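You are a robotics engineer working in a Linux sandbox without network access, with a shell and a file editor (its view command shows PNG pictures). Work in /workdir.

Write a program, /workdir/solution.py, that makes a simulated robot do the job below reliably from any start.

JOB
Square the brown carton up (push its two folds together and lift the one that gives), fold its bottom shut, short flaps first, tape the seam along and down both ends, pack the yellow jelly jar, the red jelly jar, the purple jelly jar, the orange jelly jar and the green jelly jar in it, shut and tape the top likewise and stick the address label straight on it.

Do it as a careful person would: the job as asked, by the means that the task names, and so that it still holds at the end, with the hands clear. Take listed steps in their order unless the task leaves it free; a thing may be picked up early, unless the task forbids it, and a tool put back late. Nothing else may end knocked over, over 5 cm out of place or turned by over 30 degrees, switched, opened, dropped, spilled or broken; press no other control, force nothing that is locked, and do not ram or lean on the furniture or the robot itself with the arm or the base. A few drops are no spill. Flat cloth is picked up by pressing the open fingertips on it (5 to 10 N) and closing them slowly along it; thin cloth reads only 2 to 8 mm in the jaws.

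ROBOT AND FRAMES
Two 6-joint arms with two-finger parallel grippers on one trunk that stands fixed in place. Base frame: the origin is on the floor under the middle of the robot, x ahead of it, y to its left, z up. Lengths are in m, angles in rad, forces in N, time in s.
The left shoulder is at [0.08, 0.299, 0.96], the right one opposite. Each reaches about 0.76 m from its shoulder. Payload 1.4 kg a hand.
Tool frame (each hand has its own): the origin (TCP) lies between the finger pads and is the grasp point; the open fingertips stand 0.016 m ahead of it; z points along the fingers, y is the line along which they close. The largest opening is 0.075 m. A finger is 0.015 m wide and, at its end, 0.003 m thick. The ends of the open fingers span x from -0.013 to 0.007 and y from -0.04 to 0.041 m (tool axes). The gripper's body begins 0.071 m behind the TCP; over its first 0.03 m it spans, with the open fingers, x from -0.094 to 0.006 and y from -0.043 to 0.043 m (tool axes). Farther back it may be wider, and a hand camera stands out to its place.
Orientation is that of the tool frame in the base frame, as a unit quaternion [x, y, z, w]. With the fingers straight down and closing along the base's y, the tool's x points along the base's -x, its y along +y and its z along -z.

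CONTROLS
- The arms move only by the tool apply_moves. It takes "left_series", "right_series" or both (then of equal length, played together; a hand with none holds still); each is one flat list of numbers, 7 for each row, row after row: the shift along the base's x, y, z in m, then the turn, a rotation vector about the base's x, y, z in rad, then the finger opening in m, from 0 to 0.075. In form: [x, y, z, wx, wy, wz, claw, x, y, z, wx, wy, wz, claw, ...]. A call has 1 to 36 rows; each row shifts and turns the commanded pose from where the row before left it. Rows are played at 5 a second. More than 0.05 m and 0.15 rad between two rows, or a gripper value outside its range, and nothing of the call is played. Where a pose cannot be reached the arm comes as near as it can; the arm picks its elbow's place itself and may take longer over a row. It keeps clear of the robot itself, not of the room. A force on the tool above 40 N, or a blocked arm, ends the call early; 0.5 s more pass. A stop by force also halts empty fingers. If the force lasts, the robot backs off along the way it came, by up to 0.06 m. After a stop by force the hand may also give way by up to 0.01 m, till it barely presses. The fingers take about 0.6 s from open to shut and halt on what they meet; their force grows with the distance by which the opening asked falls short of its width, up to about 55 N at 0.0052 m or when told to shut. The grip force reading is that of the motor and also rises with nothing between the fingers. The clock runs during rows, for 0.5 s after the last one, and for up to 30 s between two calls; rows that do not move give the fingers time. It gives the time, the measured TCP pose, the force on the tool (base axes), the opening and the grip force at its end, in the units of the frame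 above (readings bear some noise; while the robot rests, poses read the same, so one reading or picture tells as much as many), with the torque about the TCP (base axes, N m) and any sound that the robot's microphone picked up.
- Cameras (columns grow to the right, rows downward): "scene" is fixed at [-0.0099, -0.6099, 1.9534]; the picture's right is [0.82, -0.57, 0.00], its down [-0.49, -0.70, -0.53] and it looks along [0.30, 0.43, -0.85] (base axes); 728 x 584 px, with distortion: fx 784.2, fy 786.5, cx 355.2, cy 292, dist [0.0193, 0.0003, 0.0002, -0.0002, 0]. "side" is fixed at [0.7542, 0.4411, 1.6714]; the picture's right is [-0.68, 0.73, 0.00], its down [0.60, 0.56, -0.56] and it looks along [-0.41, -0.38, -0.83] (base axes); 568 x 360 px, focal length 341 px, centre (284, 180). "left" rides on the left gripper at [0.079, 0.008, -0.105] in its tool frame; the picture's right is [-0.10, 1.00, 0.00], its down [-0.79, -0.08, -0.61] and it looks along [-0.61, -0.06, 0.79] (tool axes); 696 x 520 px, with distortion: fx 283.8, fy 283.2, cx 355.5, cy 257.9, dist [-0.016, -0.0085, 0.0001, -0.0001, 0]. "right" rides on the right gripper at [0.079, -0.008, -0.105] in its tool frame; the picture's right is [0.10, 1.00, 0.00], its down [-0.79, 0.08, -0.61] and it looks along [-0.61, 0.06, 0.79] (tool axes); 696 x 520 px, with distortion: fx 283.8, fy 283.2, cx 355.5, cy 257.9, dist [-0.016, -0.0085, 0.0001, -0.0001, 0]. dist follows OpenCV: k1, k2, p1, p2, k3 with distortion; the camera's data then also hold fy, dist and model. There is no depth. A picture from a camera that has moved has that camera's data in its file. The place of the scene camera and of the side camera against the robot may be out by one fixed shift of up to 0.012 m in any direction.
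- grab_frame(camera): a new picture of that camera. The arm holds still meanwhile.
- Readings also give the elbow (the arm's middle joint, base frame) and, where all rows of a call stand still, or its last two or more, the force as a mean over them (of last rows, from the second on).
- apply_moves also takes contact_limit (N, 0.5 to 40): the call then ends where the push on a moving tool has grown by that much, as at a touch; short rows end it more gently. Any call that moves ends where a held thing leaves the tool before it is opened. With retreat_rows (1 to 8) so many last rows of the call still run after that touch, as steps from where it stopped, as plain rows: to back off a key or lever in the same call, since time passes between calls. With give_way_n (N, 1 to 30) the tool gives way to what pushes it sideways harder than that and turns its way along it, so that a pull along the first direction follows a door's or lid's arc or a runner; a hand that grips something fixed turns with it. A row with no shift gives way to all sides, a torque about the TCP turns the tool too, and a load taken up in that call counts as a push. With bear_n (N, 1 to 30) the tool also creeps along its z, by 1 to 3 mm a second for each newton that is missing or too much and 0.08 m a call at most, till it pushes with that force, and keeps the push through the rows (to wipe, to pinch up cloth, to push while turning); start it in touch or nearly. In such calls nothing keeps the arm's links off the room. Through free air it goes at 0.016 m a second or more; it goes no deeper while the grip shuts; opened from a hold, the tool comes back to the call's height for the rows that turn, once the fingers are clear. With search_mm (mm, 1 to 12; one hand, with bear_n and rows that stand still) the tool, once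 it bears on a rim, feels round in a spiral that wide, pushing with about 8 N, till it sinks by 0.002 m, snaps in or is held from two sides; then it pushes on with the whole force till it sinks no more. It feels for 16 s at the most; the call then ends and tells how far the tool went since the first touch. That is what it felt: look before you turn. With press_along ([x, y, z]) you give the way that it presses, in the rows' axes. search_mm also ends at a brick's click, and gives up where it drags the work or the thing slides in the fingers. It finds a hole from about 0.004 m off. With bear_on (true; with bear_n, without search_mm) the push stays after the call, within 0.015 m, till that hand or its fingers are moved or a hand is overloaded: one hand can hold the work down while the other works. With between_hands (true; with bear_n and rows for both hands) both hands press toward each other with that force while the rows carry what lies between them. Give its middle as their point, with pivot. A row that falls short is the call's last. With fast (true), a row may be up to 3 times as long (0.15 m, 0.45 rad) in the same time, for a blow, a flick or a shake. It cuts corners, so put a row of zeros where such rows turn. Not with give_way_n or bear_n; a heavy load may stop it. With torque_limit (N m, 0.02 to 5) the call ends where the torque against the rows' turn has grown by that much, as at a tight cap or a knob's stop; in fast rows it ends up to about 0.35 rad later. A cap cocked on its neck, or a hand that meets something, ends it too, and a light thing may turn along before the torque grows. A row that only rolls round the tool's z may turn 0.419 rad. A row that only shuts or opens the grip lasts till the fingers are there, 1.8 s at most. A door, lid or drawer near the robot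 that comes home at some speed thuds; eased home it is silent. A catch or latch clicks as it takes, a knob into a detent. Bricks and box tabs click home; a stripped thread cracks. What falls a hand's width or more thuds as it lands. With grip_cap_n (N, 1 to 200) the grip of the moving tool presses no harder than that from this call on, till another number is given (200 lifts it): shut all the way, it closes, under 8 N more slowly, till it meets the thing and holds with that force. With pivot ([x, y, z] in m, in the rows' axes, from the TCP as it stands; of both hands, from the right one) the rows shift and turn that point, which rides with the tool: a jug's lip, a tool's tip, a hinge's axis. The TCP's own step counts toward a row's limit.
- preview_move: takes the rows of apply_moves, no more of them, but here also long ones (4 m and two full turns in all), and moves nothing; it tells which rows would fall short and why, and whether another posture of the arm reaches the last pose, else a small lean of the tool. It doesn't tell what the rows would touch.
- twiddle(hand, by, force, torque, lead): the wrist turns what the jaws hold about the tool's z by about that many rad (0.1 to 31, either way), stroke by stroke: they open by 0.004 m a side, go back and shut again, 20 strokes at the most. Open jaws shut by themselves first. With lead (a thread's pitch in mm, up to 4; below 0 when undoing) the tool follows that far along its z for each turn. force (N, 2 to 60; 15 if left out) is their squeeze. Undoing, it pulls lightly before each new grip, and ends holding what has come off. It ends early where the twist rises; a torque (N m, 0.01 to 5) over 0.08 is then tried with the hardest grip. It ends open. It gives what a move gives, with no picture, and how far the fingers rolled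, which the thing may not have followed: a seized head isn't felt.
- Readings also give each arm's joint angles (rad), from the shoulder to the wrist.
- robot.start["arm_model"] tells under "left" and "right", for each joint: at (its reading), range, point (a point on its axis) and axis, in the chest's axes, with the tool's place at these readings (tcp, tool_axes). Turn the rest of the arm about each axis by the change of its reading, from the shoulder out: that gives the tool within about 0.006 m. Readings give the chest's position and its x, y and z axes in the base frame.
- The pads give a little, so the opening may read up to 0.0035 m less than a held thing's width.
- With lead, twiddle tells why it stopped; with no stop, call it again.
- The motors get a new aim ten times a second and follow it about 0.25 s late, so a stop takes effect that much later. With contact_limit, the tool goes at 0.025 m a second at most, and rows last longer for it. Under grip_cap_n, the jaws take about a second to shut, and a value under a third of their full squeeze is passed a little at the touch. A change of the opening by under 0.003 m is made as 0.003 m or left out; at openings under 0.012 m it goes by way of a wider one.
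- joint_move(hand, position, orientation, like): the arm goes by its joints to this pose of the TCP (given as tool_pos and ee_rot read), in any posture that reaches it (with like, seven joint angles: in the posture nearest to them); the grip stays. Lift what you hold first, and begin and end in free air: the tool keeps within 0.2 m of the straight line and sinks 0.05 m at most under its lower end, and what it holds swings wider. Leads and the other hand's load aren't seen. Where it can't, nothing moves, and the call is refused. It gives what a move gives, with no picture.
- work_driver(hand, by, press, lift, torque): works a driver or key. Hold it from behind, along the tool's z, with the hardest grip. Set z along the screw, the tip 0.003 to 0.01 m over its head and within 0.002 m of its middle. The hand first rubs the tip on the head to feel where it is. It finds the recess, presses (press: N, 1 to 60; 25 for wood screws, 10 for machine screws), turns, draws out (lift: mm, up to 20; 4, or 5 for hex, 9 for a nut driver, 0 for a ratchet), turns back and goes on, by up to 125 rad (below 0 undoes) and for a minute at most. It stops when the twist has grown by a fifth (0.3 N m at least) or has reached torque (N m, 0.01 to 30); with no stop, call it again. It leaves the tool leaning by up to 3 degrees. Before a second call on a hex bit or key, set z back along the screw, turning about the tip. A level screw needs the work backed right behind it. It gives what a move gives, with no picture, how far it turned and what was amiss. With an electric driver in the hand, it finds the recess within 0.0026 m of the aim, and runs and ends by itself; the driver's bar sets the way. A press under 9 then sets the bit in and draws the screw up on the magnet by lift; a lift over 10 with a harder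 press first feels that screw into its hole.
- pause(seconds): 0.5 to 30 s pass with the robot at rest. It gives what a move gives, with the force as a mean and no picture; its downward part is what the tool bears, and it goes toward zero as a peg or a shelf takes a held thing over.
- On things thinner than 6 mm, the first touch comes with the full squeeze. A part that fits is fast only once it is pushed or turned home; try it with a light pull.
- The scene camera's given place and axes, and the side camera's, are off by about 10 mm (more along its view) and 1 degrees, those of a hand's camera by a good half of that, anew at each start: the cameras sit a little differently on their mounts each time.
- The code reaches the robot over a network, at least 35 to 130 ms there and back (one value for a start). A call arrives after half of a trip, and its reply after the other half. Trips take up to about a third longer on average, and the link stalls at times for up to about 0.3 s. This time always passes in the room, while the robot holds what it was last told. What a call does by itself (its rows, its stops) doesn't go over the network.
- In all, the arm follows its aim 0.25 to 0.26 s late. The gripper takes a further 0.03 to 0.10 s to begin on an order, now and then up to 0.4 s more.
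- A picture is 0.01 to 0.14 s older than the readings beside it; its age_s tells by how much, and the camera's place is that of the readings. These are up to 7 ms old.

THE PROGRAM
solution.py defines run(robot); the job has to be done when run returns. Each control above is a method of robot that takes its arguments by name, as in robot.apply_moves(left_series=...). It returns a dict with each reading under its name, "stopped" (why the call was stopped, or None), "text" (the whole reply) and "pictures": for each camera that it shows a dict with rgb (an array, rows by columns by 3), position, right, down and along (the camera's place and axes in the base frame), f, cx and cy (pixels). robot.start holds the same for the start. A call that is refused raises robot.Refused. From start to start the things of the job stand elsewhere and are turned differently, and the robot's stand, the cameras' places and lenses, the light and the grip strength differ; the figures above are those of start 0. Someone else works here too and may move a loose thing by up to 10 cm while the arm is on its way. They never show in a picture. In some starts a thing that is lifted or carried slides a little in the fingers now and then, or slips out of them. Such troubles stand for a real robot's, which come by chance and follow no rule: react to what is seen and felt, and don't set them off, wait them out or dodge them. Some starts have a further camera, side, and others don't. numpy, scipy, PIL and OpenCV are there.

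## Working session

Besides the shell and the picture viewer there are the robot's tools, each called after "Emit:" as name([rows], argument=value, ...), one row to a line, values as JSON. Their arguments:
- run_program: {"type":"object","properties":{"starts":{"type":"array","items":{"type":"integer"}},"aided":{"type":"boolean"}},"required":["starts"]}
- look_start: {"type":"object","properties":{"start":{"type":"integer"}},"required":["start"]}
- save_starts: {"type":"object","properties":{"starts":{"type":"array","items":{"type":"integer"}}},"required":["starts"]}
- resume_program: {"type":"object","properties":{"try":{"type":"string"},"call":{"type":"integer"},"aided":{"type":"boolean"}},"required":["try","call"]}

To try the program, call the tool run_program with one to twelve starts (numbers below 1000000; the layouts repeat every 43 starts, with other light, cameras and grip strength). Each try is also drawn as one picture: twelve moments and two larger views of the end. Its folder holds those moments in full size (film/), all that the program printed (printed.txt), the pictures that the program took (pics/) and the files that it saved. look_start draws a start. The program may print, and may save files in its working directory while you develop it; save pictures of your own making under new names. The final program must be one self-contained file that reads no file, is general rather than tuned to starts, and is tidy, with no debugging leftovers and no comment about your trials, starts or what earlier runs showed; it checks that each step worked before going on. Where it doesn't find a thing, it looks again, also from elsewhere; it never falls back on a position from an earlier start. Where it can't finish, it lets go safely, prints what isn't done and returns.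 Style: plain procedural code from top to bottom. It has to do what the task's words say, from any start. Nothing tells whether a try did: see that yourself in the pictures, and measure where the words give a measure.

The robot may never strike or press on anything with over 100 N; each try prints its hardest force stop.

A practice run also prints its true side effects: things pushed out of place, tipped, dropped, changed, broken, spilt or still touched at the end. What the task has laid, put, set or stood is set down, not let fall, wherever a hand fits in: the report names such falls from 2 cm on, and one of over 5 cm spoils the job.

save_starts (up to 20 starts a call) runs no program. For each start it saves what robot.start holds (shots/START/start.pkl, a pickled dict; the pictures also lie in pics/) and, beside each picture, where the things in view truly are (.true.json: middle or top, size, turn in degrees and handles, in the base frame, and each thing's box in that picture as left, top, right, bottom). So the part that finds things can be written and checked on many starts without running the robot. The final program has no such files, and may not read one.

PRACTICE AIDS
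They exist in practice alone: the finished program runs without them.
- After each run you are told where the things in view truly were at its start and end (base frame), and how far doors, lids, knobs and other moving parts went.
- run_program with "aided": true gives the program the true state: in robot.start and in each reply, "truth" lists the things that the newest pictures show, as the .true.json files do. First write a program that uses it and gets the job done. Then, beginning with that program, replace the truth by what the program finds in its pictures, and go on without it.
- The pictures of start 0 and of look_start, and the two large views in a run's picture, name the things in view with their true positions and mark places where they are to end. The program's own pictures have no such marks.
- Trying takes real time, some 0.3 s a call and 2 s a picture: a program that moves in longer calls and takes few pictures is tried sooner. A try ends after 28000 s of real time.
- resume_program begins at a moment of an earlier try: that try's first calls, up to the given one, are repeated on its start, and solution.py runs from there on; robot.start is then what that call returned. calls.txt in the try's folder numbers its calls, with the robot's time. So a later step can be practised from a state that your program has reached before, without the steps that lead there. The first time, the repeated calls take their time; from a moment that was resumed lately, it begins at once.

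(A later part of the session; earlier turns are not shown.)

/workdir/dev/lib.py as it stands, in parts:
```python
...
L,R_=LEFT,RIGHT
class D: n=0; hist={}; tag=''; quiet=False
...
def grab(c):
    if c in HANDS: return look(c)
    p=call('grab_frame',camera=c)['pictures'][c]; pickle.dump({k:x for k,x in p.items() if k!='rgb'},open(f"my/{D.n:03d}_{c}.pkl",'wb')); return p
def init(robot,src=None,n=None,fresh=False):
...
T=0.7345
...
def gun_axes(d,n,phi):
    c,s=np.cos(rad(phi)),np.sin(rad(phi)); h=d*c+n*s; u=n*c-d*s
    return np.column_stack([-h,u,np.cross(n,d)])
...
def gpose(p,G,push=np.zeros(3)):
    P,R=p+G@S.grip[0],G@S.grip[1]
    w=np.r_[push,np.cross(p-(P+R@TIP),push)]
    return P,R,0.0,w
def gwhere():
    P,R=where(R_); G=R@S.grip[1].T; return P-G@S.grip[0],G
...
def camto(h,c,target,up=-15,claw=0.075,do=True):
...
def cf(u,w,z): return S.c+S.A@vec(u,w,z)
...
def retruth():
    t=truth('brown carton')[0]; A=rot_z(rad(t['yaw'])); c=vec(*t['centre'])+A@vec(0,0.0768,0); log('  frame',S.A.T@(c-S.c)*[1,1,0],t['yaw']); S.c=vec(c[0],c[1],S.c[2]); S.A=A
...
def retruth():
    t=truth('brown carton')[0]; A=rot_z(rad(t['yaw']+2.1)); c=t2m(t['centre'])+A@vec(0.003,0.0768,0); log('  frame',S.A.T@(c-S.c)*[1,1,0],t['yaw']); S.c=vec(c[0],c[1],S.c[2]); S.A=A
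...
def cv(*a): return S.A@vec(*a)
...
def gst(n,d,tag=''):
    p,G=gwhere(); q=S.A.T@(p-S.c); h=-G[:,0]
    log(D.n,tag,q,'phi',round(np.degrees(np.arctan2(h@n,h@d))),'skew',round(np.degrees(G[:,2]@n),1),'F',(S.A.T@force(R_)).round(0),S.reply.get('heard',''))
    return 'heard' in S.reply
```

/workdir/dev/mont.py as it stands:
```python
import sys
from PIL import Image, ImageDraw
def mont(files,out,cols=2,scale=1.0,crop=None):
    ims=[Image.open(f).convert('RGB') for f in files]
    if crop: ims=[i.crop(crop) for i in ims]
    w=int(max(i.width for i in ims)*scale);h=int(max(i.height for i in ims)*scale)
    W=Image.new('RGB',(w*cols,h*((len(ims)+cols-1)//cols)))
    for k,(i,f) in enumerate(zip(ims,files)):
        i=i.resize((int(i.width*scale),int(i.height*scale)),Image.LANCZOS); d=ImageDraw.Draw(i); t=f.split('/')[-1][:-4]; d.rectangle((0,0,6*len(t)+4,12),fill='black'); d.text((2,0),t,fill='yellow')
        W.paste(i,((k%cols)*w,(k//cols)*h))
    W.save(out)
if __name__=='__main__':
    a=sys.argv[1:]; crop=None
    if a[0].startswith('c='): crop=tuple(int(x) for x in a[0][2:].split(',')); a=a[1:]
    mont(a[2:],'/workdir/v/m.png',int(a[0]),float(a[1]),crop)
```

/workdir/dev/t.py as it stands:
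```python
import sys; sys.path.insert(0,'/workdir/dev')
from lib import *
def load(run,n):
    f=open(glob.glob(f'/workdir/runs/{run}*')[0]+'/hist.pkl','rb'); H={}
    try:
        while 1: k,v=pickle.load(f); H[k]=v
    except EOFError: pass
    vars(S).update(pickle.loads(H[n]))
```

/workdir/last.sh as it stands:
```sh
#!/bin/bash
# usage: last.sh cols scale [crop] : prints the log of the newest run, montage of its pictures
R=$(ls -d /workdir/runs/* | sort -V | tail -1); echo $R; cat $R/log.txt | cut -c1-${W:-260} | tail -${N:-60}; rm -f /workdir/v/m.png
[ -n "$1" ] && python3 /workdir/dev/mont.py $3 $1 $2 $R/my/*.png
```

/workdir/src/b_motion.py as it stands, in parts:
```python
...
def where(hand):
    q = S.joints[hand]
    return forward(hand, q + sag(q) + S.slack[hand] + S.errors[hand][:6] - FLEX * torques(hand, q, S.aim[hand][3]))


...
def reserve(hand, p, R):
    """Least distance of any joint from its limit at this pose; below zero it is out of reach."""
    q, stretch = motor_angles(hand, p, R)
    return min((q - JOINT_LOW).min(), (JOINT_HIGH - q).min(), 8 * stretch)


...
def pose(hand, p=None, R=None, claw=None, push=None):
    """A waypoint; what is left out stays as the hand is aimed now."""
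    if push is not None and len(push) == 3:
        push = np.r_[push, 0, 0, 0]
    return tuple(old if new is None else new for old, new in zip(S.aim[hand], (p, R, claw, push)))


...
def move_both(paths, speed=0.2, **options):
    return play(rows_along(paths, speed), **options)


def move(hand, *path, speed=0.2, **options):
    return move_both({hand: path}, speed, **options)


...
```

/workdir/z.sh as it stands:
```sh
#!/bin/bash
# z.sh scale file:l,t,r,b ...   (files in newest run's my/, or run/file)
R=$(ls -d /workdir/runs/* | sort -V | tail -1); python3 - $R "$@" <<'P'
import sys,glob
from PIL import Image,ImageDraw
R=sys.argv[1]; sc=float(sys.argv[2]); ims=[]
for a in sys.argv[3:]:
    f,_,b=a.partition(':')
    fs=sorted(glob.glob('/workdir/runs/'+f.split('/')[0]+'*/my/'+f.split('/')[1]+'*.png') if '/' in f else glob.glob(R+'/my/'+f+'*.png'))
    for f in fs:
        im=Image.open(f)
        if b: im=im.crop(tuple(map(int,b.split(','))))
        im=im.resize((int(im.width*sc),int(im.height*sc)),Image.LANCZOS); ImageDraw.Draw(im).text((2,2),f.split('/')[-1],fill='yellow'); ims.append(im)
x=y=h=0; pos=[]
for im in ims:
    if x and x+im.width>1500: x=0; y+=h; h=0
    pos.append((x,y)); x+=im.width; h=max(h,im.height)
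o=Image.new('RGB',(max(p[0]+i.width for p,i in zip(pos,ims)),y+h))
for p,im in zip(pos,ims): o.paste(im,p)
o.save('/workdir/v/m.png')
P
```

View /workdir/v/m.png

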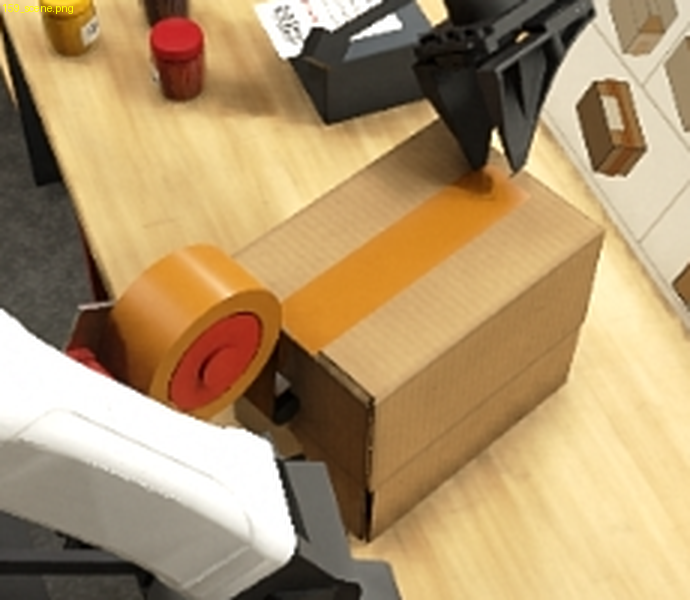

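```bash
cd /workdir && cat > solution.py <<'E'
import sys; sys.path.insert(0,'/workdir/dev')
from lib import *
@main
def run(robot):
    init(robot,'082',153); D.quiet=True
    u,w=S.A[:,0],S.A[:,1]
    gp=lambda x,z,phi,fu=0,fz=0: gpose(cf(x,0,z),gun_axes(u,EZ,phi),-fu*u-fz*EZ)
    def mv(x,z,phi,fu,fz,tag):
        move_both({R_:[gp(x,z,phi,fu,fz)],L:[pose(L,push=cv(fu*0.5,0,-15))]},speed=0.03); gst(EZ,u,tag)
    mv(0.122,-0.02,33,11,0,'f11')
    for z in (-0.012,-0.006,0,0.005,0.01):
        mv(0.122,z,33,9,0,'up')
        if (S.A.T@(gwhere()[0]-S.c))[2]>-0.001: break
    for z in (-0.012,-0.025,-0.04,-0.055):
        mv(0.122,z,33,10,0,'down')
    p,R=where(L); go(L,p+vec(0,0,0.05),push=NO_PUSH,speed=0.05)
    camto(L,cf(0.2,-0.17,0.06),cf(0.11,0,-0.02),up=15)
    grab(L)
E
python3 dev/dry.py
```

```text
dry: calls 163 time 10
```

```bash
cd /workdir && python3 - <<'E'
s=open('solution.py').read()
s=s[:s.index("    p,R=where(L)")]+"""    grab('scene')
    mv(0.124,-0.055,35,0,0,'rel'); mv(0.14,-0.055,40,0,0,'off')
    for phi in (50,60,70): mv(0.14,-0.055,phi,0,0,'tilt')
    grab('scene')
"""
open('solution.py','w').write(s)
E
python3 dev/dry.py
```

```text
  !reserve right -0.03 [0.05 0.24 1.79 1.56 1.1  0.86]
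dry: calls 167 time 15
```

Emit:
resume_program(try="runs/082_start17", call=153, aided=false)

```text
start 17: the program ran to its end; ended at 274 s after 15 calls; force stops 0; side effects: pc carton front bottom is still touched; pc gun is still touched; picture: runs/083_start17/film.png
truly, at the start (base frame, m): brown carton middle [0.445, 0.085, 0.742], turned -90.0 degrees; jelly jar middle [0.331, 0.439, 0.772], turned 65.0 degrees; brown carton inside top [0.4, 0.085, 0.818], turned -90.0 degrees; jelly jar middle [0.409, 0.342, 0.772], turned -115.0 degrees; jelly jar middle [0.426, 0.441, 0.772], turned -154.0 degrees; jelly jar middle [0.51, -0.43, 0.772], turned -110.0 degrees; jelly jar middle [0.369, -0.496, 0.772], turned 27.0 degrees; address label middle [0.54, 0.305, 0.815], turned -90.0 degrees; red tape gun middle [0.489, -0.303, 0.769], turned 5.0 degrees; parcel twine middle [0.61, -0.49, 0.778], turned -90.0 degrees; brown carton right bottom flap middle [0.36, -0.1, 0.744], turned to -0.0 degrees (shut 90.0, open 0.0); gift tag box middle [0.57, 0.535, 0.755], turned -82.0 degrees; brown carton right wall middle [0.445, -0.1, 0.744], turned to 2.0 degrees (shut 90.0, open 0.0); brown carton back bottom flap middle [0.356, -0.065, 0.751], turned to 0.0 degrees (shut 90.0, open 0.0); brown carton back wall middle [0.445, -0.065, 0.751], turned to 178.0 degrees (shut 90.0, open 0.0); label feeder middle [0.566, 0.305, 0.777], turned -90.0 degrees
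truly, at the end (base frame, m): brown carton middle [0.437, 0.011, 0.866], turned -157.0 degrees; jelly jar middle [0.331, 0.439, 0.772], turned 65.0 degrees; brown carton inside top [0.467, -0.06, 0.911], turned -157.0 degrees; jelly jar middle [0.409, 0.342, 0.772], turned -115.0 degrees; jelly jar middle [0.426, 0.441, 0.772], turned -154.0 degrees; jelly jar middle [0.51, -0.43, 0.772], turned -110.0 degrees; jelly jar middle [0.369, -0.496, 0.772], turned 27.0 degrees; address label middle [0.54, 0.305, 0.815], turned -90.0 degrees; brown carton left bottom flap middle [0.533, -0.031, 0.913], turned to 90.0 degrees (shut 90.0, open 0.0); brown carton left wall middle [0.569, -0.017, 0.866], turned to 88.9 degrees (shut 90.0, open 0.0); red tape gun middle [0.322, -0.102, 1.01], turned 23.0 degrees; brown carton front bottom flap middle [0.452, -0.024, 0.917], turned to 90.3 degrees (shut 90.0, open 0.0); brown carton back bottom flap middle [0.48, -0.096, 0.917], turned to 89.8 degrees (shut 90.0, open 0.0); brown carton back wall middle [0.494, -0.132, 0.866], turned to 91.1 degrees (shut 90.0, open 0.0); brown carton right bottom flap middle [0.398, -0.089, 0.913], turned to 90.0 degrees (shut 90.0, open 0.0); brown carton left top flap middle [0.57, -0.017, 0.782], turned to -1.3 degrees (shut 90.0, open 0.0)
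truly, parts that move: brown carton right bottom flap turns from 90 (shut) to 0 (open) degrees: -0 at the start, -0 to 90 on the way, 90 at the end; brown carton right wall turns from 90 (shut) to 0 (open) degrees: 2 at the start, 2 to 2 on the way, 2 at the end; brown carton back bottom flap turns from 90 (shut) to 0 (open) degrees: 0 at the start, 0 to 89.9 on the way, 89.8 at the end; brown carton back wall turns from 90 (shut) to 0 (open) degrees: 178 at the start, 91.1 to 178 on the way, 91.1 at the end; brown carton left bottom flap turns from 90 (shut) to 0 (open) degrees: 90 at the start, 90 to 90 on the way, 90 at the end; brown carton left wall turns from 90 (shut) to 0 (open) degrees: 88.9 at the start, 88.9 to 88.9 on the way, 88.9 at the end; brown carton front bottom flap turns from 90 (shut) to 0 (open) degrees: 90.3 at the start, 90.3 to 90.3 on the way, 90.3 at the end; brown carton left top flap turns from 90 (shut) to 0 (open) degrees: -1.3 at the start, -1.3 to -1.3 on the way, -1.3 at the end
```

```bash
cd /workdir && W=170 ./last.sh 1 1 | grep -v reserve; ./z.sh 3 '1:230,180,460,380'
```

```text
/workdir/runs/083_start17
154 f11 [ 0.117  0.003 -0.016] phi 31 skew 0.6 F [ 8.  3. -3.] 
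155 up [ 0.115  0.003 -0.009] phi 31 skew 0.5 F [ 7.  1. -6.] 
156 up [ 0.114  0.004 -0.003] phi 31 skew 0.6 F [ 8. -1. -7.] 
157 up [0.114 0.005 0.002] phi 31 skew 0.6 F [ 7.  2. -6.] 
158 down [0.113 0.001 0.001] phi 30 skew -0.1 F [ 9. -1. -1.] 
159 down [ 0.114  0.001 -0.013] phi 30 skew 0.1 F [ 9.  1. -2.] 
160 down [ 0.115 -0.002 -0.026] phi 30 skew -0.4 F [10. -2. -3.] 
161 down [ 0.116 -0.005 -0.039] phi 30 skew -0.7 F [10.  1. -2.] 
163 rel [ 0.123 -0.001 -0.053] phi 34 skew -0.3 F [-0.  2. -4.] 
164 off [ 0.138 -0.002 -0.055] phi 39 skew -0.2 F [-1.  1. -6.] 
165 tilt [ 0.14   0.    -0.054] phi 49 skew -0.2 F [ 0. -0. -5.] 
166 tilt [ 0.142 -0.002 -0.056] phi 60 skew -0.4 F [ 2. -0. -4.] 
167 tilt [ 0.137 -0.    -0.055] phi 69 skew -0.3 F [ 5. -3. -5.] 
```

View /workdir/v/m.png

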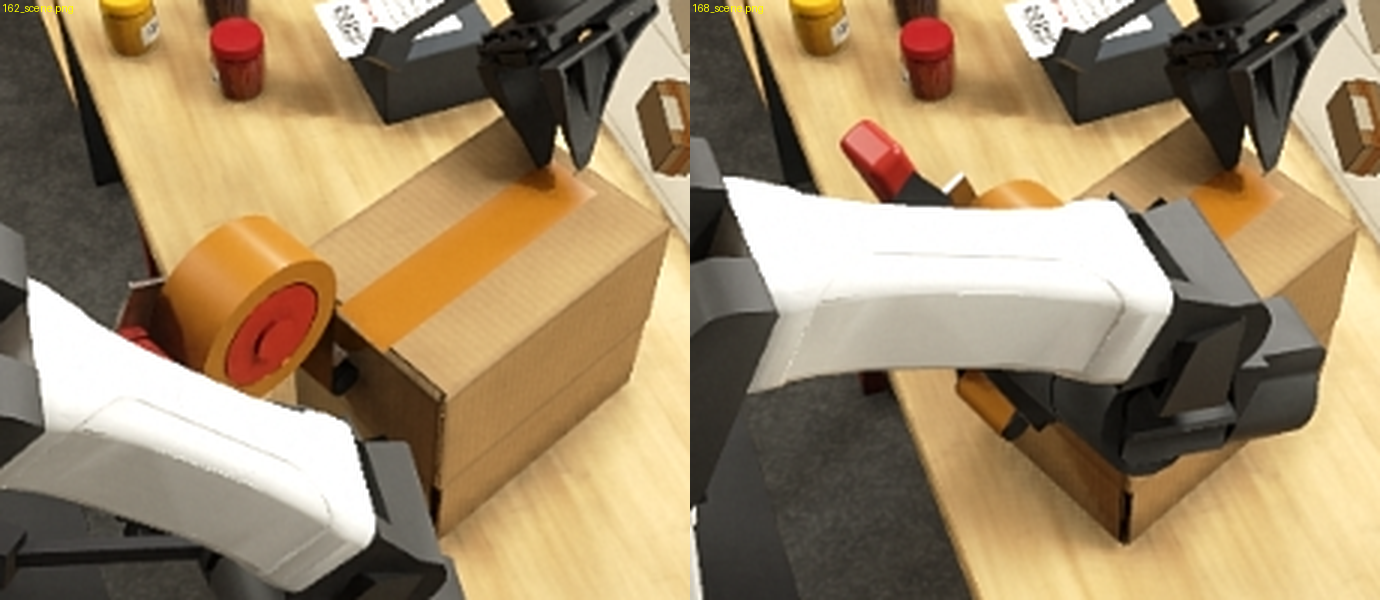

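```bash
cd /workdir && for r in 052 053 054 055 056 057 058 059 060 061 062 063 065 067 068 079; do echo "== $r: $(grep -o "init(robot,[^)]*)" runs/${r}_start17/solution.py)"; grep -h -B1 -A1 -E 'rip|snap' runs/${r}_start17/log.txt | sed 's/C\[.*//' | cut -c1-130 | head -14; done; cat runs/079_start17/log.txt | cut -c1-100; tail -n +3 runs/052_start17/solution.py; tail -n +3 runs/059_start17/solution.py
```

```text
== 052: init(robot,'051',102)
  roller  [ 0.101 -0.015 -0.   ] ga [-0.72 -0.04 -0.69] gn [-0.01 -1.    0.07] F [ 1.8  5.4 -7.8]
#109 [174] R[0.277 -0.153 1.049] e[-5 2 -26] r6 F[2 2 -6] o22 g56 heard:rip 
  roller  [ 0.117 -0.016 -0.022] ga [-0.51 -0.06 -0.86] gn [-0.   -1.    0.07] F [-2.5  0.6 -5.8]
#110 [177] R[0.312 -0.114 1.041] e[-14 -20 -34] r22 F[-2 -7 -6] o22 g56 heard:snap, rip 
  roller  [ 0.119 -0.01  -0.062] ga [-0.23 -0.05 -0.97] gn [ 0.01 -1.    0.05] F [ 7.3  2.2 -5.7]
== 053: init(robot,'050',87)
== 054: init(robot,'053',96)
== 055: init(robot,'052',107)
#109 [174] R[0.255 -0.183 1.035] e[3 15 -12] r9 F[6 1 -6] o22 g56 heard:rip 
  roller  [ 0.113 -0.012  0.012] ga [-0.75 -0.03 -0.66] gn [-0.   -1.    0.05] F [-4.3  4.3 -6.5]
== 056: init(robot,'053',96)
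== 057: init(robot,'053',96)
== 058: init(robot,'053',96)
== 059: init(robot,'058',106)
  roller 25 [ 0.1   -0.011  0.018] ga [-0.64 -0.07 -0.77] gn [ 0.04 -1.    0.05] F [-0.9  0.4 -3.1]
#110 [177] R[0.28 -0.163 1.067] e[-2 10 -6] r4 F[0 -1 -3] o22 g56 L[0.432 0.05 0.928] e[-1 -5 -2] r1 F[0 1 16] o40 g0 heard:rip 
  roller 50 [ 0.109 -0.011  0.011] ga [-0.6  -0.07 -0.8 ] gn [ 0.05 -1.    0.05] F [ 0.8  0.4 -2.9]
--
  roller 90 [ 0.135 -0.004 -0.012] ga [-0.48 -0.05 -0.88] gn [ 0.07 -1.    0.02] F [-0.3  0.1 -2.4]
#114 [181] R[0.284 -0.16 1.051] e[-9 -4 -25] r10 F[0 -1 -3] o22 g56 heard:snap 
  roller  [ 0.135 -0.011 -0.031] ga [-0.43 -0.08 -0.9 ] gn [ 0.08 -1.    0.04] F [ 0.2  0.8 -2.8]
--
  roller  [ 0.128 -0.01  -0.037] ga [-0.41 -0.07 -0.91] gn [ 0.08 -1.    0.04] F [ 3.4  1.7 -6.1]
#117 [184] R[0.3 -0.144 1.097] e[-2 0 -4] r2 F[1 -3 -7] o22 g56 heard:rip 
  roller  [ 0.092 -0.     0.03 ] ga [-0.54 -0.04 -0.84] gn [ 0.05 -1.    0.02] F [ 2.   2.3 -7.3]
== 060: init(robot,'058',107)
== 061: init(robot,'058',107)
== 062: init(robot,'051',101)
  roller  [ 0.062 -0.004  0.039] ga [-0.58 -0.01 -0.82] gn [ 0.01 -1.    0.01] F [-1.8  1.9 -5.9]
#107 [173] R[0.301 -0.133 1.083] e[-2 -7 6] r4 F[-1 1 2] o22 g57 heard:rip 
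  roller  [0.091 0.006 0.01 ] ga [-0.5   0.02 -0.87] gn [ 0.   -1.   -0.02] F [-0.1 -1.7  2.4]
--
  roller  [0.078 0.005 0.009] ga [-0.49  0.02 -0.87] gn [ 0.01 -1.   -0.03] F [1.8 1.1 0.2]
#109 [176] R[0.319 -0.104 1.083] e[-5 -6 6] r4 F[0 -4 0] o22 g56 heard:rip 
  roller  [0.057 0.003 0.009] ga [-0.49  0.02 -0.87] gn [ 0.01 -1.   -0.03] F [ 3.   2.5 -0.1]
#110 [177] R[0.331 -0.09 1.084] e[-5 -8 6] r4 F[-1 -2 1] o22 g56 heard:rip 
  roller  [0.039 0.005 0.01 ] ga [-0.49  0.02 -0.87] gn [ 0.01 -1.   -0.03] F [2.1 0.7 1.3]
#111 [178] R[0.342 -0.073 1.083] e[-6 -7 6] r4 F[-1 -1 0] o22 g56 heard:rip 
  roller  [0.019 0.004 0.009] ga [-0.49  0.03 -0.87] gn [ 0.01 -1.   -0.03] F [ 1.7 -0.4  0.3]
== 063: init(robot,'062',111)
== 065: init(robot,'064',124)
== 067: init(robot,'066',131)
== 068: init(robot,'066',131)
== 079: init(robot,'075',147)
148  [ 0.084 -0.014  0.05 ] phi 49 skew -0.1 F [-1.  4. -8.] 
150  [ 0.067 -0.003  0.05 ] phi 43 skew -0.5 F [ 2.  1. -5.] 
@main
def run(robot):
    init(robot,'051',102)
    u=S.A[:,0]
    G=gun_axes(EZ,u,40)
    move(R_,gpose(cf(0.135,0,-0.045),G),speed=0.06); gcf()
    move(R_,gpose(cf(0.1245,0,-0.045),G,-5*u),speed=0.04); gcf(); grab('side')
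    move(R_,gpose(cf(0.1245,0,-0.02),G,-5*u),speed=0.04); gcf()
    move(R_,gpose(cf(0.1245,0,0.0),G,-4*u),speed=0.04); gcf(); grab('side')
    G=gun_axes(-u,EZ,125)
    move(R_,gpose(cf(0.12,0,0.012),G,-2*u-2*EZ),gpose(cf(0.105,0,0.0145),G,-5*EZ),speed=0.04); gcf()
    move(R_,gpose(cf(0.03,0,0.0145),G,-5*EZ),speed=0.04); gcf(); grab('side')
    move(R_,gpose(cf(0.03,0,0.06),G),speed=0.04); gcf(); grab('side'); grab('scene')
    log([t['name'] for t in S.reply['truth']])
@main
def run(robot):
    init(robot,'058',106)
    u=S.A[:,0]; f=5; hold=S.aim[L]
    G=rot_z(rad(2))@gun_axes(EZ,u,35)
    for a,z in ((0,-0.005),(0,0.003),(25,0.0035),(50,0.0035),(75,0.0035),(90,0.0035)):
        n=u*np.cos(rad(a))+EZ*np.sin(rad(a))
        move_both({R_:[gpose(cf(0.1135,0.006,z)+0.011*n,G,-f*n)],L:[pose(L,push=-17*EZ+0.6*f*u*np.cos(rad(a)))]},speed=0.03); gcf(a)
        if S.reply.get('heard'): grab('scene')
    for x in (0.10,0.085):
        move(R_,gpose(cf(x,0.006,0.0145),G,-f*EZ),speed=0.03); gcf()
    grab('scene')
    move(R_,gpose(cf(x,0.006,0.0145),G),gpose(cf(x,0.006,0.04),G),speed=0.03); gcf()
    grab('side'); grab('scene')
```

```bash
cd /workdir && cat > solution.py <<'E'
import sys; sys.path.insert(0,'/workdir/dev')
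from lib import *
@main
def run(robot):
    init(robot,'078',145); D.quiet=True
    u,w=S.A[:,0],S.A[:,1]
    gp=lambda x,z,phi,fu=0,fz=0: gpose(cf(x,0,z),gun_axes(u,EZ,phi),-fu*u-fz*EZ)
    def mv(x,z,phi,fu,fz,tag):
        move_both({R_:[gp(x,z,phi,fu,fz)],L:[pose(L,push=cv(fu*0.5,0,-15))]},speed=0.03); gst(EZ,u,tag)
        return S.A.T@(gwhere()[0]-S.c)
    mv(0.03,0.025,50,0,0,'lift'); mv(0.06,0.025,46,0,0,'skip'); mv(0.06,0.013,46,0,4,'press')
    for x in (0.075,0.09,0.105,0.115,0.122,0.128,0.134,0.14):
        q=mv(x,0.013,40,0,4,'fwd')
        if q[2]<0.005: break
    mv(0.124,-0.015,35,0,0,'wall')
    mv(0.122,-0.015,35,7,0,'f')
    for z in (-0.006,0,0.005):
        if mv(0.122,z,35,7,0,'up')[2]>-0.003: break
    for z in (-0.02,-0.035,-0.05):
        mv(0.122,z,35,7,0,'down')
    grab('scene')
E
python3 dev/dry.py
```

```text
  !reserve right -0.02 [-0.06 -0.07  2.08  1.55  1.25  0.37]
  !reserve right -0.06 [-0.08 -0.08  2.1   1.59  1.25  0.33]
  !reserve right -0.09 [-0.09 -0.09  2.11  1.63  1.24  0.29]
085 -0.004  0.02 ] phi 39 skew -0.6 F [-1.  0.  0.] 
151 fwd [ 0.1   -0.004  0.019] phi 39 skew -0.6 F [-1.  0.  0.] 
  !reserve right -0.02 [-0.06 -0.07  2.08  1.55  1.25  0.37]
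152 fwd [ 0.105 -0.001  0.02 ] phi 37 skew -0.0 F [-1.  0.  0.] 
  !reserve right -0.06 [-0.08 -0.08  2.1   1.59  1.25  0.33]
153 fwd [0.104 0.003 0.022] phi 36 skew 0.9 F [-1.  0.  0.] 
  !reserve right -0.09 [-0.09 -0.09  2.11  1.63  1.24  0.29]
Traceback (most recent call last):
  File "/workdir/dev/lib.py", line 74, in run
    try: f(robot)
         ~^^^^^^^
  File "<string>", line 13, in run
  File "<string>", line 9, in mv
  File "/workdir/src/b_motion.py", line 150, in move_both
    return play(rows_along(paths, speed), **options)
  File "/workdir/dev/lib.py", line 40, in play
    if reserve(h,*m[:2])<-0.08: raise Trouble('reach')
                                ^^^^^^^^^^^^^^^^^^^^^^
lib.Trouble: reach


dry: calls 153 time 10
```

```bash
cd /workdir && python3 - <<'E'
s=open('solution.py').read()
s=s.replace("""    mv(0.03,0.025,50,0,0,'lift');""","""    mv(0.03,0.025,50,0,0,'lift')
    d=-0.05*u; S.c=S.c+d
    move_both({R_:[gp(0.03,0.025,50)],L:[pose(L,S.aim[L][0]+d,push=cv(-5,0,-13))]},speed=0.03); go(L,push=cv(0,0,-14))
    if S.reply['truth']: grab('scene'); retruth()
    u=S.A[:,0];""")
open('solution.py','w').write(s)
E
python3 dev/dry.py
```

```text
  !reserve left -0.2 [-0.34  1.24  0.23  1.23 -0.48 -0.85]
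146 lift [ 0.027 -0.006  0.031] phi 49 skew -0.7 F [-1.  0.  0.] 
  !reserve left -0.2 [-0.34  1.24  0.23  1.23 -0.48 -0.85]
Traceback (most recent call last):
  File "/workdir/dev/lib.py", line 74, in run
    try: f(robot)
         ~^^^^^^^
  File "<string>", line 13, in run
  File "/workdir/src/b_motion.py", line 150, in move_both
    return play(rows_along(paths, speed), **options)
  File "/workdir/dev/lib.py", line 40, in play
    if reserve(h,*m[:2])<-0.08: raise Trouble('reach')
                                ^^^^^^^^^^^^^^^^^^^^^^
lib.Trouble: reach


dry: calls 146 time 1
```

```bash
cd /workdir && cat > /tmp/a.py <<'E'
import sys; sys.path.insert(0,'/workdir/dev')
from t import *
load('078',145); u,w=S.A[:,0],S.A[:,1]; print(S.c,u)
for dc in ((0,0),(0,0.04),(0,-0.04),(0.02,0.04),(0.03,0)):
  c=S.c+vec(*dc,0)
  print(dc,[round(reserve(R_,*gpose(c+0.125*u+0.013*EZ,gun_axes(u,EZ,phi))[:2]),2) for phi in (20,25,30,35,40,45,50,60)], round(reserve(L,S.aim[L][0]+vec(*dc,0),S.aim[L][1]),2))
E
python3 /tmp/a.py
```

```text
[ 0.472 -0.044  0.911] [-0.92  -0.392  0.   ]
(0, 0) [np.float64(-0.18), np.float64(-0.14), np.float64(-0.11), np.float64(-0.08), np.float64(-0.07), np.float64(-0.08), np.float64(-0.1), np.float64(-0.17)] 0.09
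(0, 0.04) [np.float64(0.15), np.float64(0.18), np.float64(0.21), np.float64(0.24), np.float64(0.27), np.float64(0.3), np.float64(0.32), np.float64(0.18)] 0.18
(0, -0.04) [np.float64(-0.42), np.float64(-0.43), np.float64(-0.43), np.float64(-0.42), np.float64(-0.41), np.float64(-0.41), np.float64(-0.4), np.float64(-0.43)] -0.02
(0.02, 0.04) [np.float64(0.14), np.float64(0.18), np.float64(0.21), np.float64(0.24), np.float64(0.27), np.float64(0.3), np.float64(0.32), np.float64(0.14)] 0.03
(0.03, 0) [np.float64(-0.13), np.float64(-0.08), np.float64(-0.06), np.float64(-0.05), np.float64(-0.05), np.float64(-0.07), np.float64(-0.1), np.float64(-0.2)] -0.13
```

```bash
cd /workdir && sed -i 's/d=-0.05\*u;/d=vec(0,0.05,0);/; s/push=cv(-5,0,-13)/push=vec(0,5,-13)/' solution.py && python3 dev/dry.py
```

```text
dry: calls 165 time 22
```

Emit:
resume_program(try="runs/078_start17", call=145, aided=true)

```text
start 17: the program ran to its end; ended at 265 s after 17 calls; force stops 0; side effects: pc carton front bottom is still touched; pc gun is still touched; picture: runs/084_start17/film.png
truly, at the start (base frame, m): brown carton middle [0.445, 0.085, 0.742], turned -90.0 degrees; jelly jar middle [0.331, 0.439, 0.772], turned 65.0 degrees; brown carton inside top [0.4, 0.085, 0.818], turned -90.0 degrees; jelly jar middle [0.409, 0.342, 0.772], turned -115.0 degrees; jelly jar middle [0.426, 0.441, 0.772], turned -154.0 degrees; jelly jar middle [0.51, -0.43, 0.772], turned -110.0 degrees; jelly jar middle [0.369, -0.496, 0.772], turned 27.0 degrees; address label middle [0.54, 0.305, 0.815], turned -90.0 degrees; red tape gun middle [0.489, -0.303, 0.769], turned 5.0 degrees; parcel twine middle [0.61, -0.49, 0.778], turned -90.0 degrees; brown carton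 right bottom flap middle [0.36, -0.1, 0.744], turned to -0.0 degrees (shut 90.0, open 0.0); gift tag box middle [0.57, 0.535, 0.755], turned -82.0 degrees; brown carton right wall middle [0.445, -0.1, 0.744], turned to 2.0 degrees (shut 90.0, open 0.0); brown carton back bottom flap middle [0.356, -0.065, 0.751], turned to 0.0 degrees (shut 90.0, open 0.0); brown carton back wall middle [0.445, -0.065, 0.751], turned to 178.0 degrees (shut 90.0, open 0.0); label feeder middle [0.566, 0.305, 0.777], turned -90.0 degrees
truly, at the end (base frame, m): brown carton middle [0.434, 0.043, 0.865], turned -156.0 degrees; jelly jar middle [0.331, 0.439, 0.772], turned 65.0 degrees; brown carton inside top [0.465, -0.026, 0.912], turned -156.0 degrees; jelly jar middle [0.409, 0.342, 0.772], turned -115.0 degrees; jelly jar middle [0.426, 0.441, 0.772], turned -154.0 degrees; jelly jar middle [0.51, -0.43, 0.772], turned -110.0 degrees; jelly jar middle [0.369, -0.496, 0.772], turned 27.0 degrees; address label middle [0.54, 0.305, 0.815], turned -90.0 degrees; brown carton left bottom flap middle [0.531, 0.004, 0.912], turned to 90.0 degrees (shut 90.0, open 0.0); brown carton left wall middle [0.566, 0.017, 0.864], turned to 88.9 degrees (shut 90.0, open 0.0); red tape gun middle [0.254, -0.091, 0.997], turned 23.0 degrees; brown carton front bottom flap middle [0.45, 0.01, 0.917], turned to 90.3 degrees (shut 90.0, open 0.0); brown carton back bottom flap middle [0.478, -0.062, 0.919], turned to 90.0 degrees (shut 90.0, open 0.0); brown carton back wall middle [0.493, -0.099, 0.869], turned to 91.1 degrees (shut 90.0, open 0.0); brown carton right bottom flap middle [0.397, -0.056, 0.916], turned to 90.0 degrees (shut 90.0, open 0.0); brown carton left top flap middle [0.563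, 0.013, 0.779], turned to 2.2 degrees (shut 90.0, open 0.0)
truly, parts that move: brown carton right bottom flap turns from 90 (shut) to 0 (open) degrees: -0 at the start, -0 to 90 on the way, 90 at the end; brown carton right wall turns from 90 (shut) to 0 (open) degrees: 2 at the start, 2 to 88.9 on the way, 88.9 at the end; brown carton back bottom flap turns from 90 (shut) to 0 (open) degrees: 0 at the start, 0 to 90 on the way, 90 at the end; brown carton back wall turns from 90 (shut) to 0 (open) degrees: 178 at the start, 91.1 to 178 on the way, 91.1 at the end; brown carton front bottom flap turns from 90 (shut) to 0 (open) degrees: 90.3 at the start, 90.3 to 90.3 on the way, 90.3 at the end; brown carton left bottom flap turns from 90 (shut) to 0 (open) degrees: 90 at the start, 90 to 90 on the way, 90 at the end; brown carton front top flap turns from 90 (shut) to 0 (open) degrees: -0.1 at the start, -0.1 to -0.1 on the way, -0.1 at the end; brown carton left wall turns from 90 (shut) to 0 (open) degrees: 88.9 at the start, 88.9 to 88.9 on the way, 88.9 at the end
```

```bash
cd /workdir && W=170 ./last.sh 1 1 | grep -v reserve; ./z.sh 3 '1:230,150,460,350'
```

```text
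/workdir/runs/084_start17
146 lift [ 0.032 -0.005  0.024] phi 50 skew -0.2 F [-4.  3. -3.] 
  frame [ 0.015  0.012 -0.   ] -159.0
150 skip [ 0.062 -0.004  0.025] phi 46 skew -0.2 F [-1.  3. -3.] 
151 press [ 0.063 -0.002  0.013] phi 47 skew 0.2 F [ 0. -1. -1.] rip
152 fwd [ 0.073 -0.002  0.014] phi 40 skew 0.2 F [-2.  1.  1.] rip
153 fwd [ 0.086 -0.001  0.014] phi 39 skew 0.6 F [-1.  1.  1.] 
154 fwd [ 0.101 -0.001  0.014] phi 39 skew 0.6 F [-1. -0.  1.] rip
155 fwd [ 0.133  0.001 -0.011] phi 45 skew 1.1 F [ 0. -0. -3.] 
156 wall [ 0.127 -0.004 -0.016] phi 36 skew -0.4 F [-0.  1. -4.] 
157 f [ 0.118 -0.005 -0.005] phi 33 skew -0.8 F [ 7. -1. -5.] rip
158 up [ 0.117 -0.005  0.002] phi 33 skew -0.7 F [ 6. -1. -6.] 
159 down [ 0.115 -0.004 -0.006] phi 32 skew -0.6 F [ 6. -0. -2.] 
160 down [ 0.115 -0.005 -0.02 ] phi 32 skew -0.7 F [ 5.  3. -2.] 
161 down [ 0.115 -0.005 -0.035] phi 32 skew -1.1 F [ 6.  1. -3.] 
```

View /workdir/v/m.png

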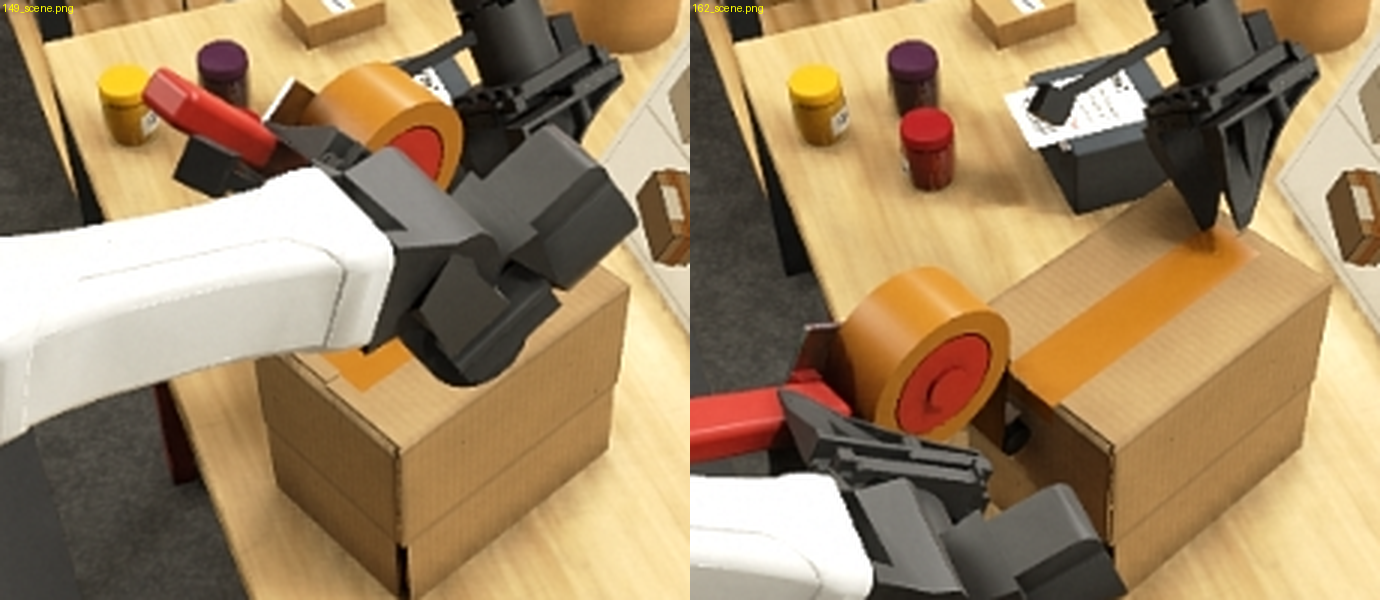

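```bash
cd /workdir && cat > solution.py <<'E'
import sys; sys.path.insert(0,'/workdir/dev')
from lib import *
@main
def run(robot):
    init(robot,'084',161); D.quiet=True
    u,w=S.A[:,0],S.A[:,1]
    gp=lambda x,z,phi,fu=0,fz=0: gpose(cf(x,0,z),gun_axes(u,EZ,phi),-fu*u-fz*EZ)
    def mv(x,z,phi,fu,fz,tag):
        move_both({R_:[gp(x,z,phi,fu,fz)],L:[pose(L,push=cv(fu*0.5,0,-15))]},speed=0.03); gst(EZ,u,tag)
        return S.A.T@(gwhere()[0]-S.c)
    mv(0.122,-0.07,35,7,0,'down')
    for phi in (25,15,5): mv(0.122,-0.06,phi,7,0,'phi')
    mv(0.122,-0.04,5,7,0,'up'); mv(0.122,-0.07,5,7,0,'down')
    mv(0.124,-0.06,10,0,0,'rel'); mv(0.15,-0.03,25,0,0,'off'); mv(0.15,0.04,35,0,0,'off')
    grab('scene')
    mv(0.06,0.05,45,0,0,'back')
    mv(0.0,0.14,45,0,0,'back')
    grab('scene')
E
python3 dev/dry.py
```

```text
dry: calls 174 time 27
```

Emit:
resume_program(try="runs/084_start17", call=161, aided=false)

```text
start 17: the program ran to its end; ended at 292 s after 13 calls; force stops 0; side effects: pc carton front bottom is still touched; pc gun is still touched; picture: runs/085_start17/film.png
truly, at the start (base frame, m): brown carton middle [0.445, 0.085, 0.742], turned -90.0 degrees; jelly jar middle [0.331, 0.439, 0.772], turned 65.0 degrees; brown carton inside top [0.4, 0.085, 0.818], turned -90.0 degrees; jelly jar middle [0.409, 0.342, 0.772], turned -115.0 degrees; jelly jar middle [0.426, 0.441, 0.772], turned -154.0 degrees; jelly jar middle [0.51, -0.43, 0.772], turned -110.0 degrees; jelly jar middle [0.369, -0.496, 0.772], turned 27.0 degrees; address label middle [0.54, 0.305, 0.815], turned -90.0 degrees; red tape gun middle [0.489, -0.303, 0.769], turned 5.0 degrees; parcel twine middle [0.61, -0.49, 0.778], turned -90.0 degrees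; brown carton right bottom flap middle [0.36, -0.1, 0.744], turned to -0.0 degrees (shut 90.0, open 0.0); gift tag box middle [0.57, 0.535, 0.755], turned -82.0 degrees; brown carton right wall middle [0.445, -0.1, 0.744], turned to 2.0 degrees (shut 90.0, open 0.0); brown carton back bottom flap middle [0.356, -0.065, 0.751], turned to 0.0 degrees (shut 90.0, open 0.0); brown carton back wall middle [0.445, -0.065, 0.751], turned to 178.0 degrees (shut 90.0, open 0.0); label feeder middle [0.566, 0.305, 0.777], turned -90.0 degrees
truly, at the end (base frame, m): brown carton middle [0.432, 0.042, 0.862], turned -156.0 degrees; jelly jar middle [0.331, 0.439, 0.772], turned 65.0 degrees; brown carton inside top [0.464, -0.027, 0.909], turned -156.0 degrees; jelly jar middle [0.409, 0.342, 0.772], turned -115.0 degrees; jelly jar middle [0.426, 0.441, 0.772], turned -154.0 degrees; jelly jar middle [0.51, -0.43, 0.772], turned -110.0 degrees; jelly jar middle [0.369, -0.496, 0.772], turned 27.0 degrees; address label middle [0.54, 0.305, 0.815], turned -90.0 degrees; brown carton left bottom flap middle [0.529, 0.004, 0.911], turned to 90.0 degrees (shut 90.0, open 0.0); brown carton left wall middle [0.565, 0.018, 0.864], turned to 88.9 degrees (shut 90.0, open 0.0); red tape gun middle [0.372, -0.041, 1.224], turned 27.0 degrees; brown carton front bottom flap middle [0.448, 0.008, 0.914], turned to 90.3 degrees (shut 90.0, open 0.0); brown carton back bottom flap middle [0.477, -0.063, 0.916], turned to 89.9 degrees (shut 90.0, open 0.0); brown carton back wall middle [0.494, -0.099, 0.866], turned to 91.1 degrees (shut 90.0, open 0.0); brown carton right bottom flap middle [0.396, -0.058, 0.911], turned to 90.0 degrees (shut 90.0, open 0.0); brown carton left top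 flap middle [0.564, 0.015, 0.78], turned to 2.2 degrees (shut 90.0, open 0.0)
truly, parts that move: brown carton right bottom flap turns from 90 (shut) to 0 (open) degrees: -0 at the start, -0 to 90 on the way, 90 at the end; brown carton right wall turns from 90 (shut) to 0 (open) degrees: 2 at the start, 2 to 2 on the way, 2 at the end; brown carton back bottom flap turns from 90 (shut) to 0 (open) degrees: 0 at the start, 0 to 90 on the way, 89.9 at the end; brown carton back wall turns from 90 (shut) to 0 (open) degrees: 178 at the start, 91.1 to 178 on the way, 91.1 at the end; brown carton left bottom flap turns from 90 (shut) to 0 (open) degrees: 90 at the start, 90 to 90 on the way, 90 at the end; brown carton left wall turns from 90 (shut) to 0 (open) degrees: 88.9 at the start, 88.9 to 88.9 on the way, 88.9 at the end; brown carton front bottom flap turns from 90 (shut) to 0 (open) degrees: 90.3 at the start, 90.3 to 90.3 on the way, 90.3 at the end; brown carton left top flap turns from 90 (shut) to 0 (open) degrees: -1.3 at the start, -1.3 to 2.3 on the way, 2.2 at the end
```

```bash
cd /workdir && W=170 ./last.sh 1 1 | grep -v reserve; ./z.sh 3 '1:230,170,460,370'
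```

```text
/workdir/runs/085_start17
162 down [ 0.116 -0.008 -0.054] phi 32 skew -1.8 F [ 9. -4. -4.] 
163 phi [ 0.116 -0.004 -0.048] phi 22 skew 0.0 F [ 7. -4. -5.] 
#164 [270] mv R[0.192 -0.13 0.96 ] e[15 5 25] r7 F[1 2 2] o22 g56 L[0.544 0.038 0.933] e[-3 -10 5] r2 F[1 -2 14] o39 g0 right hand out of reach,:row 5 (row 5: the arm wou
164 phi [ 0.117 -0.001 -0.055] phi 21 skew -1.0 F [-2. -2.  2.] 
#165 [271] mv R[0.192 -0.13 0.96 ] e[26 10 60] r16 F[2 3 2] o22 g56 L[0.544 0.038 0.933] e[-3 -10 5] r2 F[1 -1 14] o39 g0 right hand out of reach,:row 1 (row 1: the arm w
165 phi [ 0.117 -0.002 -0.055] phi 21 skew -1.0 F [-3. -1.  2.] 
166 up [ 0.114  0.001 -0.037] phi 18 skew 1.2 F [-0. -5. -5.] 
#167 [274] mv R[0.194 -0.131 0.958] e[27 9 67] r16 F[0 1 2] o22 g56 L[0.544 0.038 0.933] e[-2 -10 5] r2 F[1 -2 15] o39 g0 right hand out of reach,:row 4 (row 4: the arm w
167 down [ 0.116  0.003 -0.057] phi 21 skew -0.5 F [-0. -1.  2.] 
168 rel [ 0.115 -0.002 -0.019] phi 20 skew -2.6 F [-2.  3. -3.] 
169 off [ 0.142 -0.009  0.028] phi 32 skew -4.0 F [-0.  0. -5.] 
170 off [ 0.144 -0.011  0.103] phi 42 skew -4.4 F [ 2.  0. -6.] snap
172 back [ 0.058 -0.012  0.118] phi 52 skew -3.9 F [ 4. -2. -7.] 
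#173 [292] mv R[0.345 -0.061 1.257] e[-7 0 39] r8 F[-2 0 -6] o22 g56 L[0.544 0.038 0.934] e[-2 -10 5] r2 F[-1 -4 15] o39 g0 right hand out of reach,:row 11 (row 11: joint
173 back [ 0.026 -0.015  0.166] phi 52 skew -4.3 F [ 2. -1. -6.] 
```

View /workdir/v/m.png

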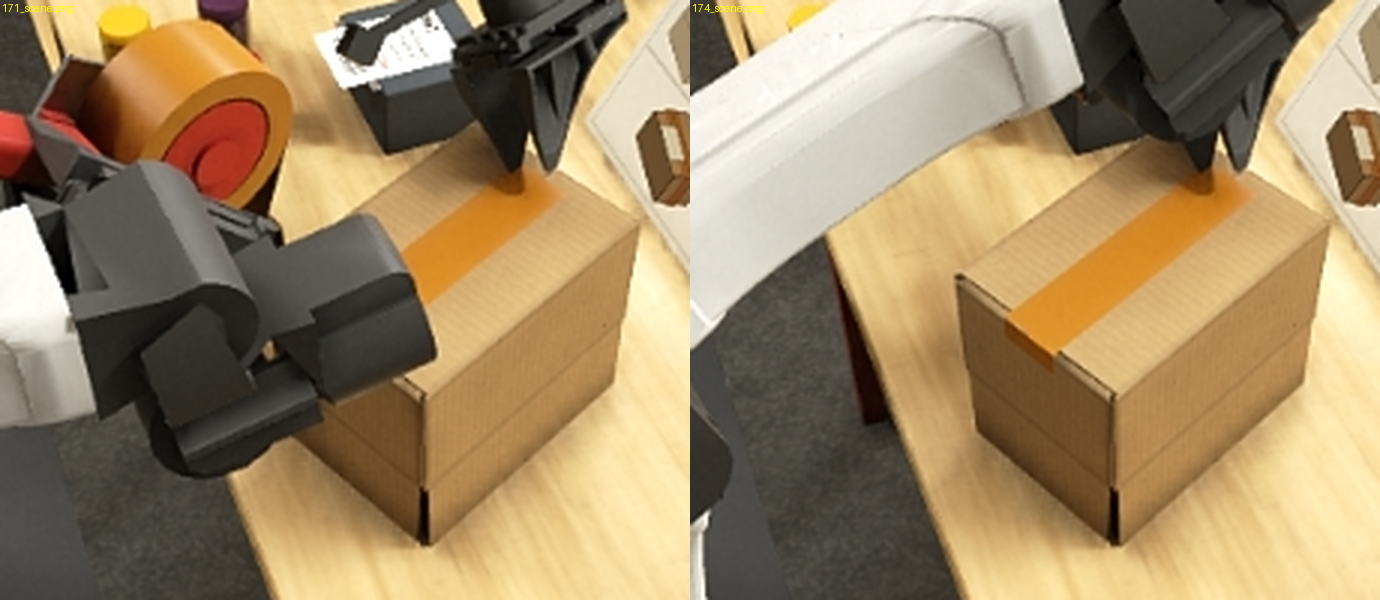

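```bash
cd /workdir && cat > solution.py <<'E'
import sys; sys.path.insert(0,'/workdir/dev')
from lib import *
@main
def run(robot):
    init(robot,'066',136); D.quiet=True
    u,w=S.A[:,0],S.A[:,1]
    gp=lambda x,y,z,phi,f=0: gpose(cf(x,y,z),gun_axes(EZ,u,phi),-f*u)
    move(R_,gp(0.15,0,-0.03,28),gp(0.15,0.0,0.035,38),gp(0.07,0,0.06,42),speed=0.05); gst(u,EZ)
    grab('scene')
E
python3 dev/dry.py
```

```text
  !reserve right -0.07 [ 1.32 -0.22  2.16  1.61 -1.25 -0.45]
dry: calls 138 time 4
```

Emit:
resume_program(try="runs/066_start17", call=136, aided=false)

```text
start 17: the program ran to its end; ended at 219 s after 2 calls; force stops 0; side effects: pc carton front bottom is still touched; pc gun is still touched; picture: runs/086_start17/film.png
truly, at the start (base frame, m): brown carton middle [0.445, 0.085, 0.742], turned -90.0 degrees; jelly jar middle [0.331, 0.439, 0.772], turned 65.0 degrees; brown carton inside top [0.4, 0.085, 0.818], turned -90.0 degrees; jelly jar middle [0.409, 0.342, 0.772], turned -115.0 degrees; jelly jar middle [0.426, 0.441, 0.772], turned -154.0 degrees; jelly jar middle [0.51, -0.43, 0.772], turned -110.0 degrees; jelly jar middle [0.369, -0.496, 0.772], turned 27.0 degrees; address label middle [0.54, 0.305, 0.815], turned -90.0 degrees; red tape gun middle [0.489, -0.303, 0.769], turned 5.0 degrees; parcel twine middle [0.61, -0.49, 0.778], turned -90.0 degrees; brown carton right bottom flap middle [0.36, -0.1, 0.744], turned to -0.0 degrees (shut 90.0, open 0.0); gift tag box middle [0.57, 0.535, 0.755], turned -82.0 degrees; brown carton right wall middle [0.445, -0.1, 0.744], turned to 2.0 degrees (shut 90.0, open 0.0); brown carton back bottom flap middle [0.356, -0.065, 0.751], turned to 0.0 degrees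 (shut 90.0, open 0.0); brown carton back wall middle [0.445, -0.065, 0.751], turned to 178.0 degrees (shut 90.0, open 0.0); label feeder middle [0.566, 0.305, 0.777], turned -90.0 degrees
truly, at the end (base frame, m): brown carton middle [0.364, 0.08, 0.866], turned -129.0 degrees; jelly jar middle [0.331, 0.439, 0.772], turned 65.0 degrees; brown carton inside top [0.423, 0.031, 0.911], turned -129.0 degrees; jelly jar middle [0.409, 0.342, 0.772], turned -115.0 degrees; jelly jar middle [0.426, 0.441, 0.772], turned -154.0 degrees; jelly jar middle [0.51, -0.43, 0.772], turned -110.0 degrees; jelly jar middle [0.369, -0.496, 0.772], turned 27.0 degrees; address label middle [0.54, 0.305, 0.815], turned -90.0 degrees; brown carton left bottom flap middle [0.469, 0.087, 0.913], turned to 90.0 degrees (shut 90.0, open 0.0); brown carton front bottom flap middle [0.393, 0.056, 0.917], turned to 90.3 degrees (shut 90.0, open 0.0); brown carton back bottom flap middle [0.452, 0.005, 0.917], turned to 90.0 degrees (shut 90.0, open 0.0); red tape gun middle [0.301, -0.127, 1.053], turned 48.0 degrees; brown carton left wall middle [0.493, 0.117, 0.866], turned to 88.9 degrees (shut 90.0, open 0.0); brown carton back wall middle [0.481, -0.02, 0.866], turned to 91.1 degrees (shut 90.0, open 0.0); brown carton right bottom flap middle [0.376, -0.027, 0.913], turned to 90.0 degrees (shut 90.0, open 0.0); brown carton left top flap middle [0.494, 0.117, 0.782], turned to -1.3 degrees (shut 90.0, open 0.0)
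truly, parts that move: brown carton right bottom flap turns from 90 (shut) to 0 (open) degrees: -0 at the start, -2.7 to 99.5 on the way, 90 at the end; brown carton right wall turns from 90 (shut) to 0 (open) degrees: 2 at the start, 2 to 113.9 on the way, 88.9 at the end; brown carton back bottom flap turns from 90 (shut) to 0 (open) degrees: 0 at the start, -13.9 to 90.1 on the way, 90 at the end; brown carton back wall turns from 90 (shut) to 0 (open) degrees: 178 at the start, 66.1 to 178 on the way, 91.1 at the end; brown carton left bottom flap turns from 90 (shut) to 0 (open) degrees: 0 at the start, 0 to 103.9 on the way, 90 at the end; brown carton front bottom flap turns from 90 (shut) to 0 (open) degrees: 0 at the start, -3.4 to 90.3 on the way, 90.3 at the end; brown carton left wall turns from 90 (shut) to 0 (open) degrees: 2 at the start, 2 to 113.9 on the way, 88.9 at the end; brown carton front top flap turns from 90 (shut) to 0 (open) degrees: 0 at the start, 0 to 2.1 on the way, 0.7 at the end
```

```bash
cd /workdir && W=170 ./last.sh 1 1 | grep -v reserve; ./z.sh 3 '1:230,170,460,370' '066/1:230,170,460,370'
```

```text
/workdir/runs/086_start17
137  [ 0.057 -0.004  0.068] phi 46 skew -0.4 F [ 2.  4. -7.] 
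```

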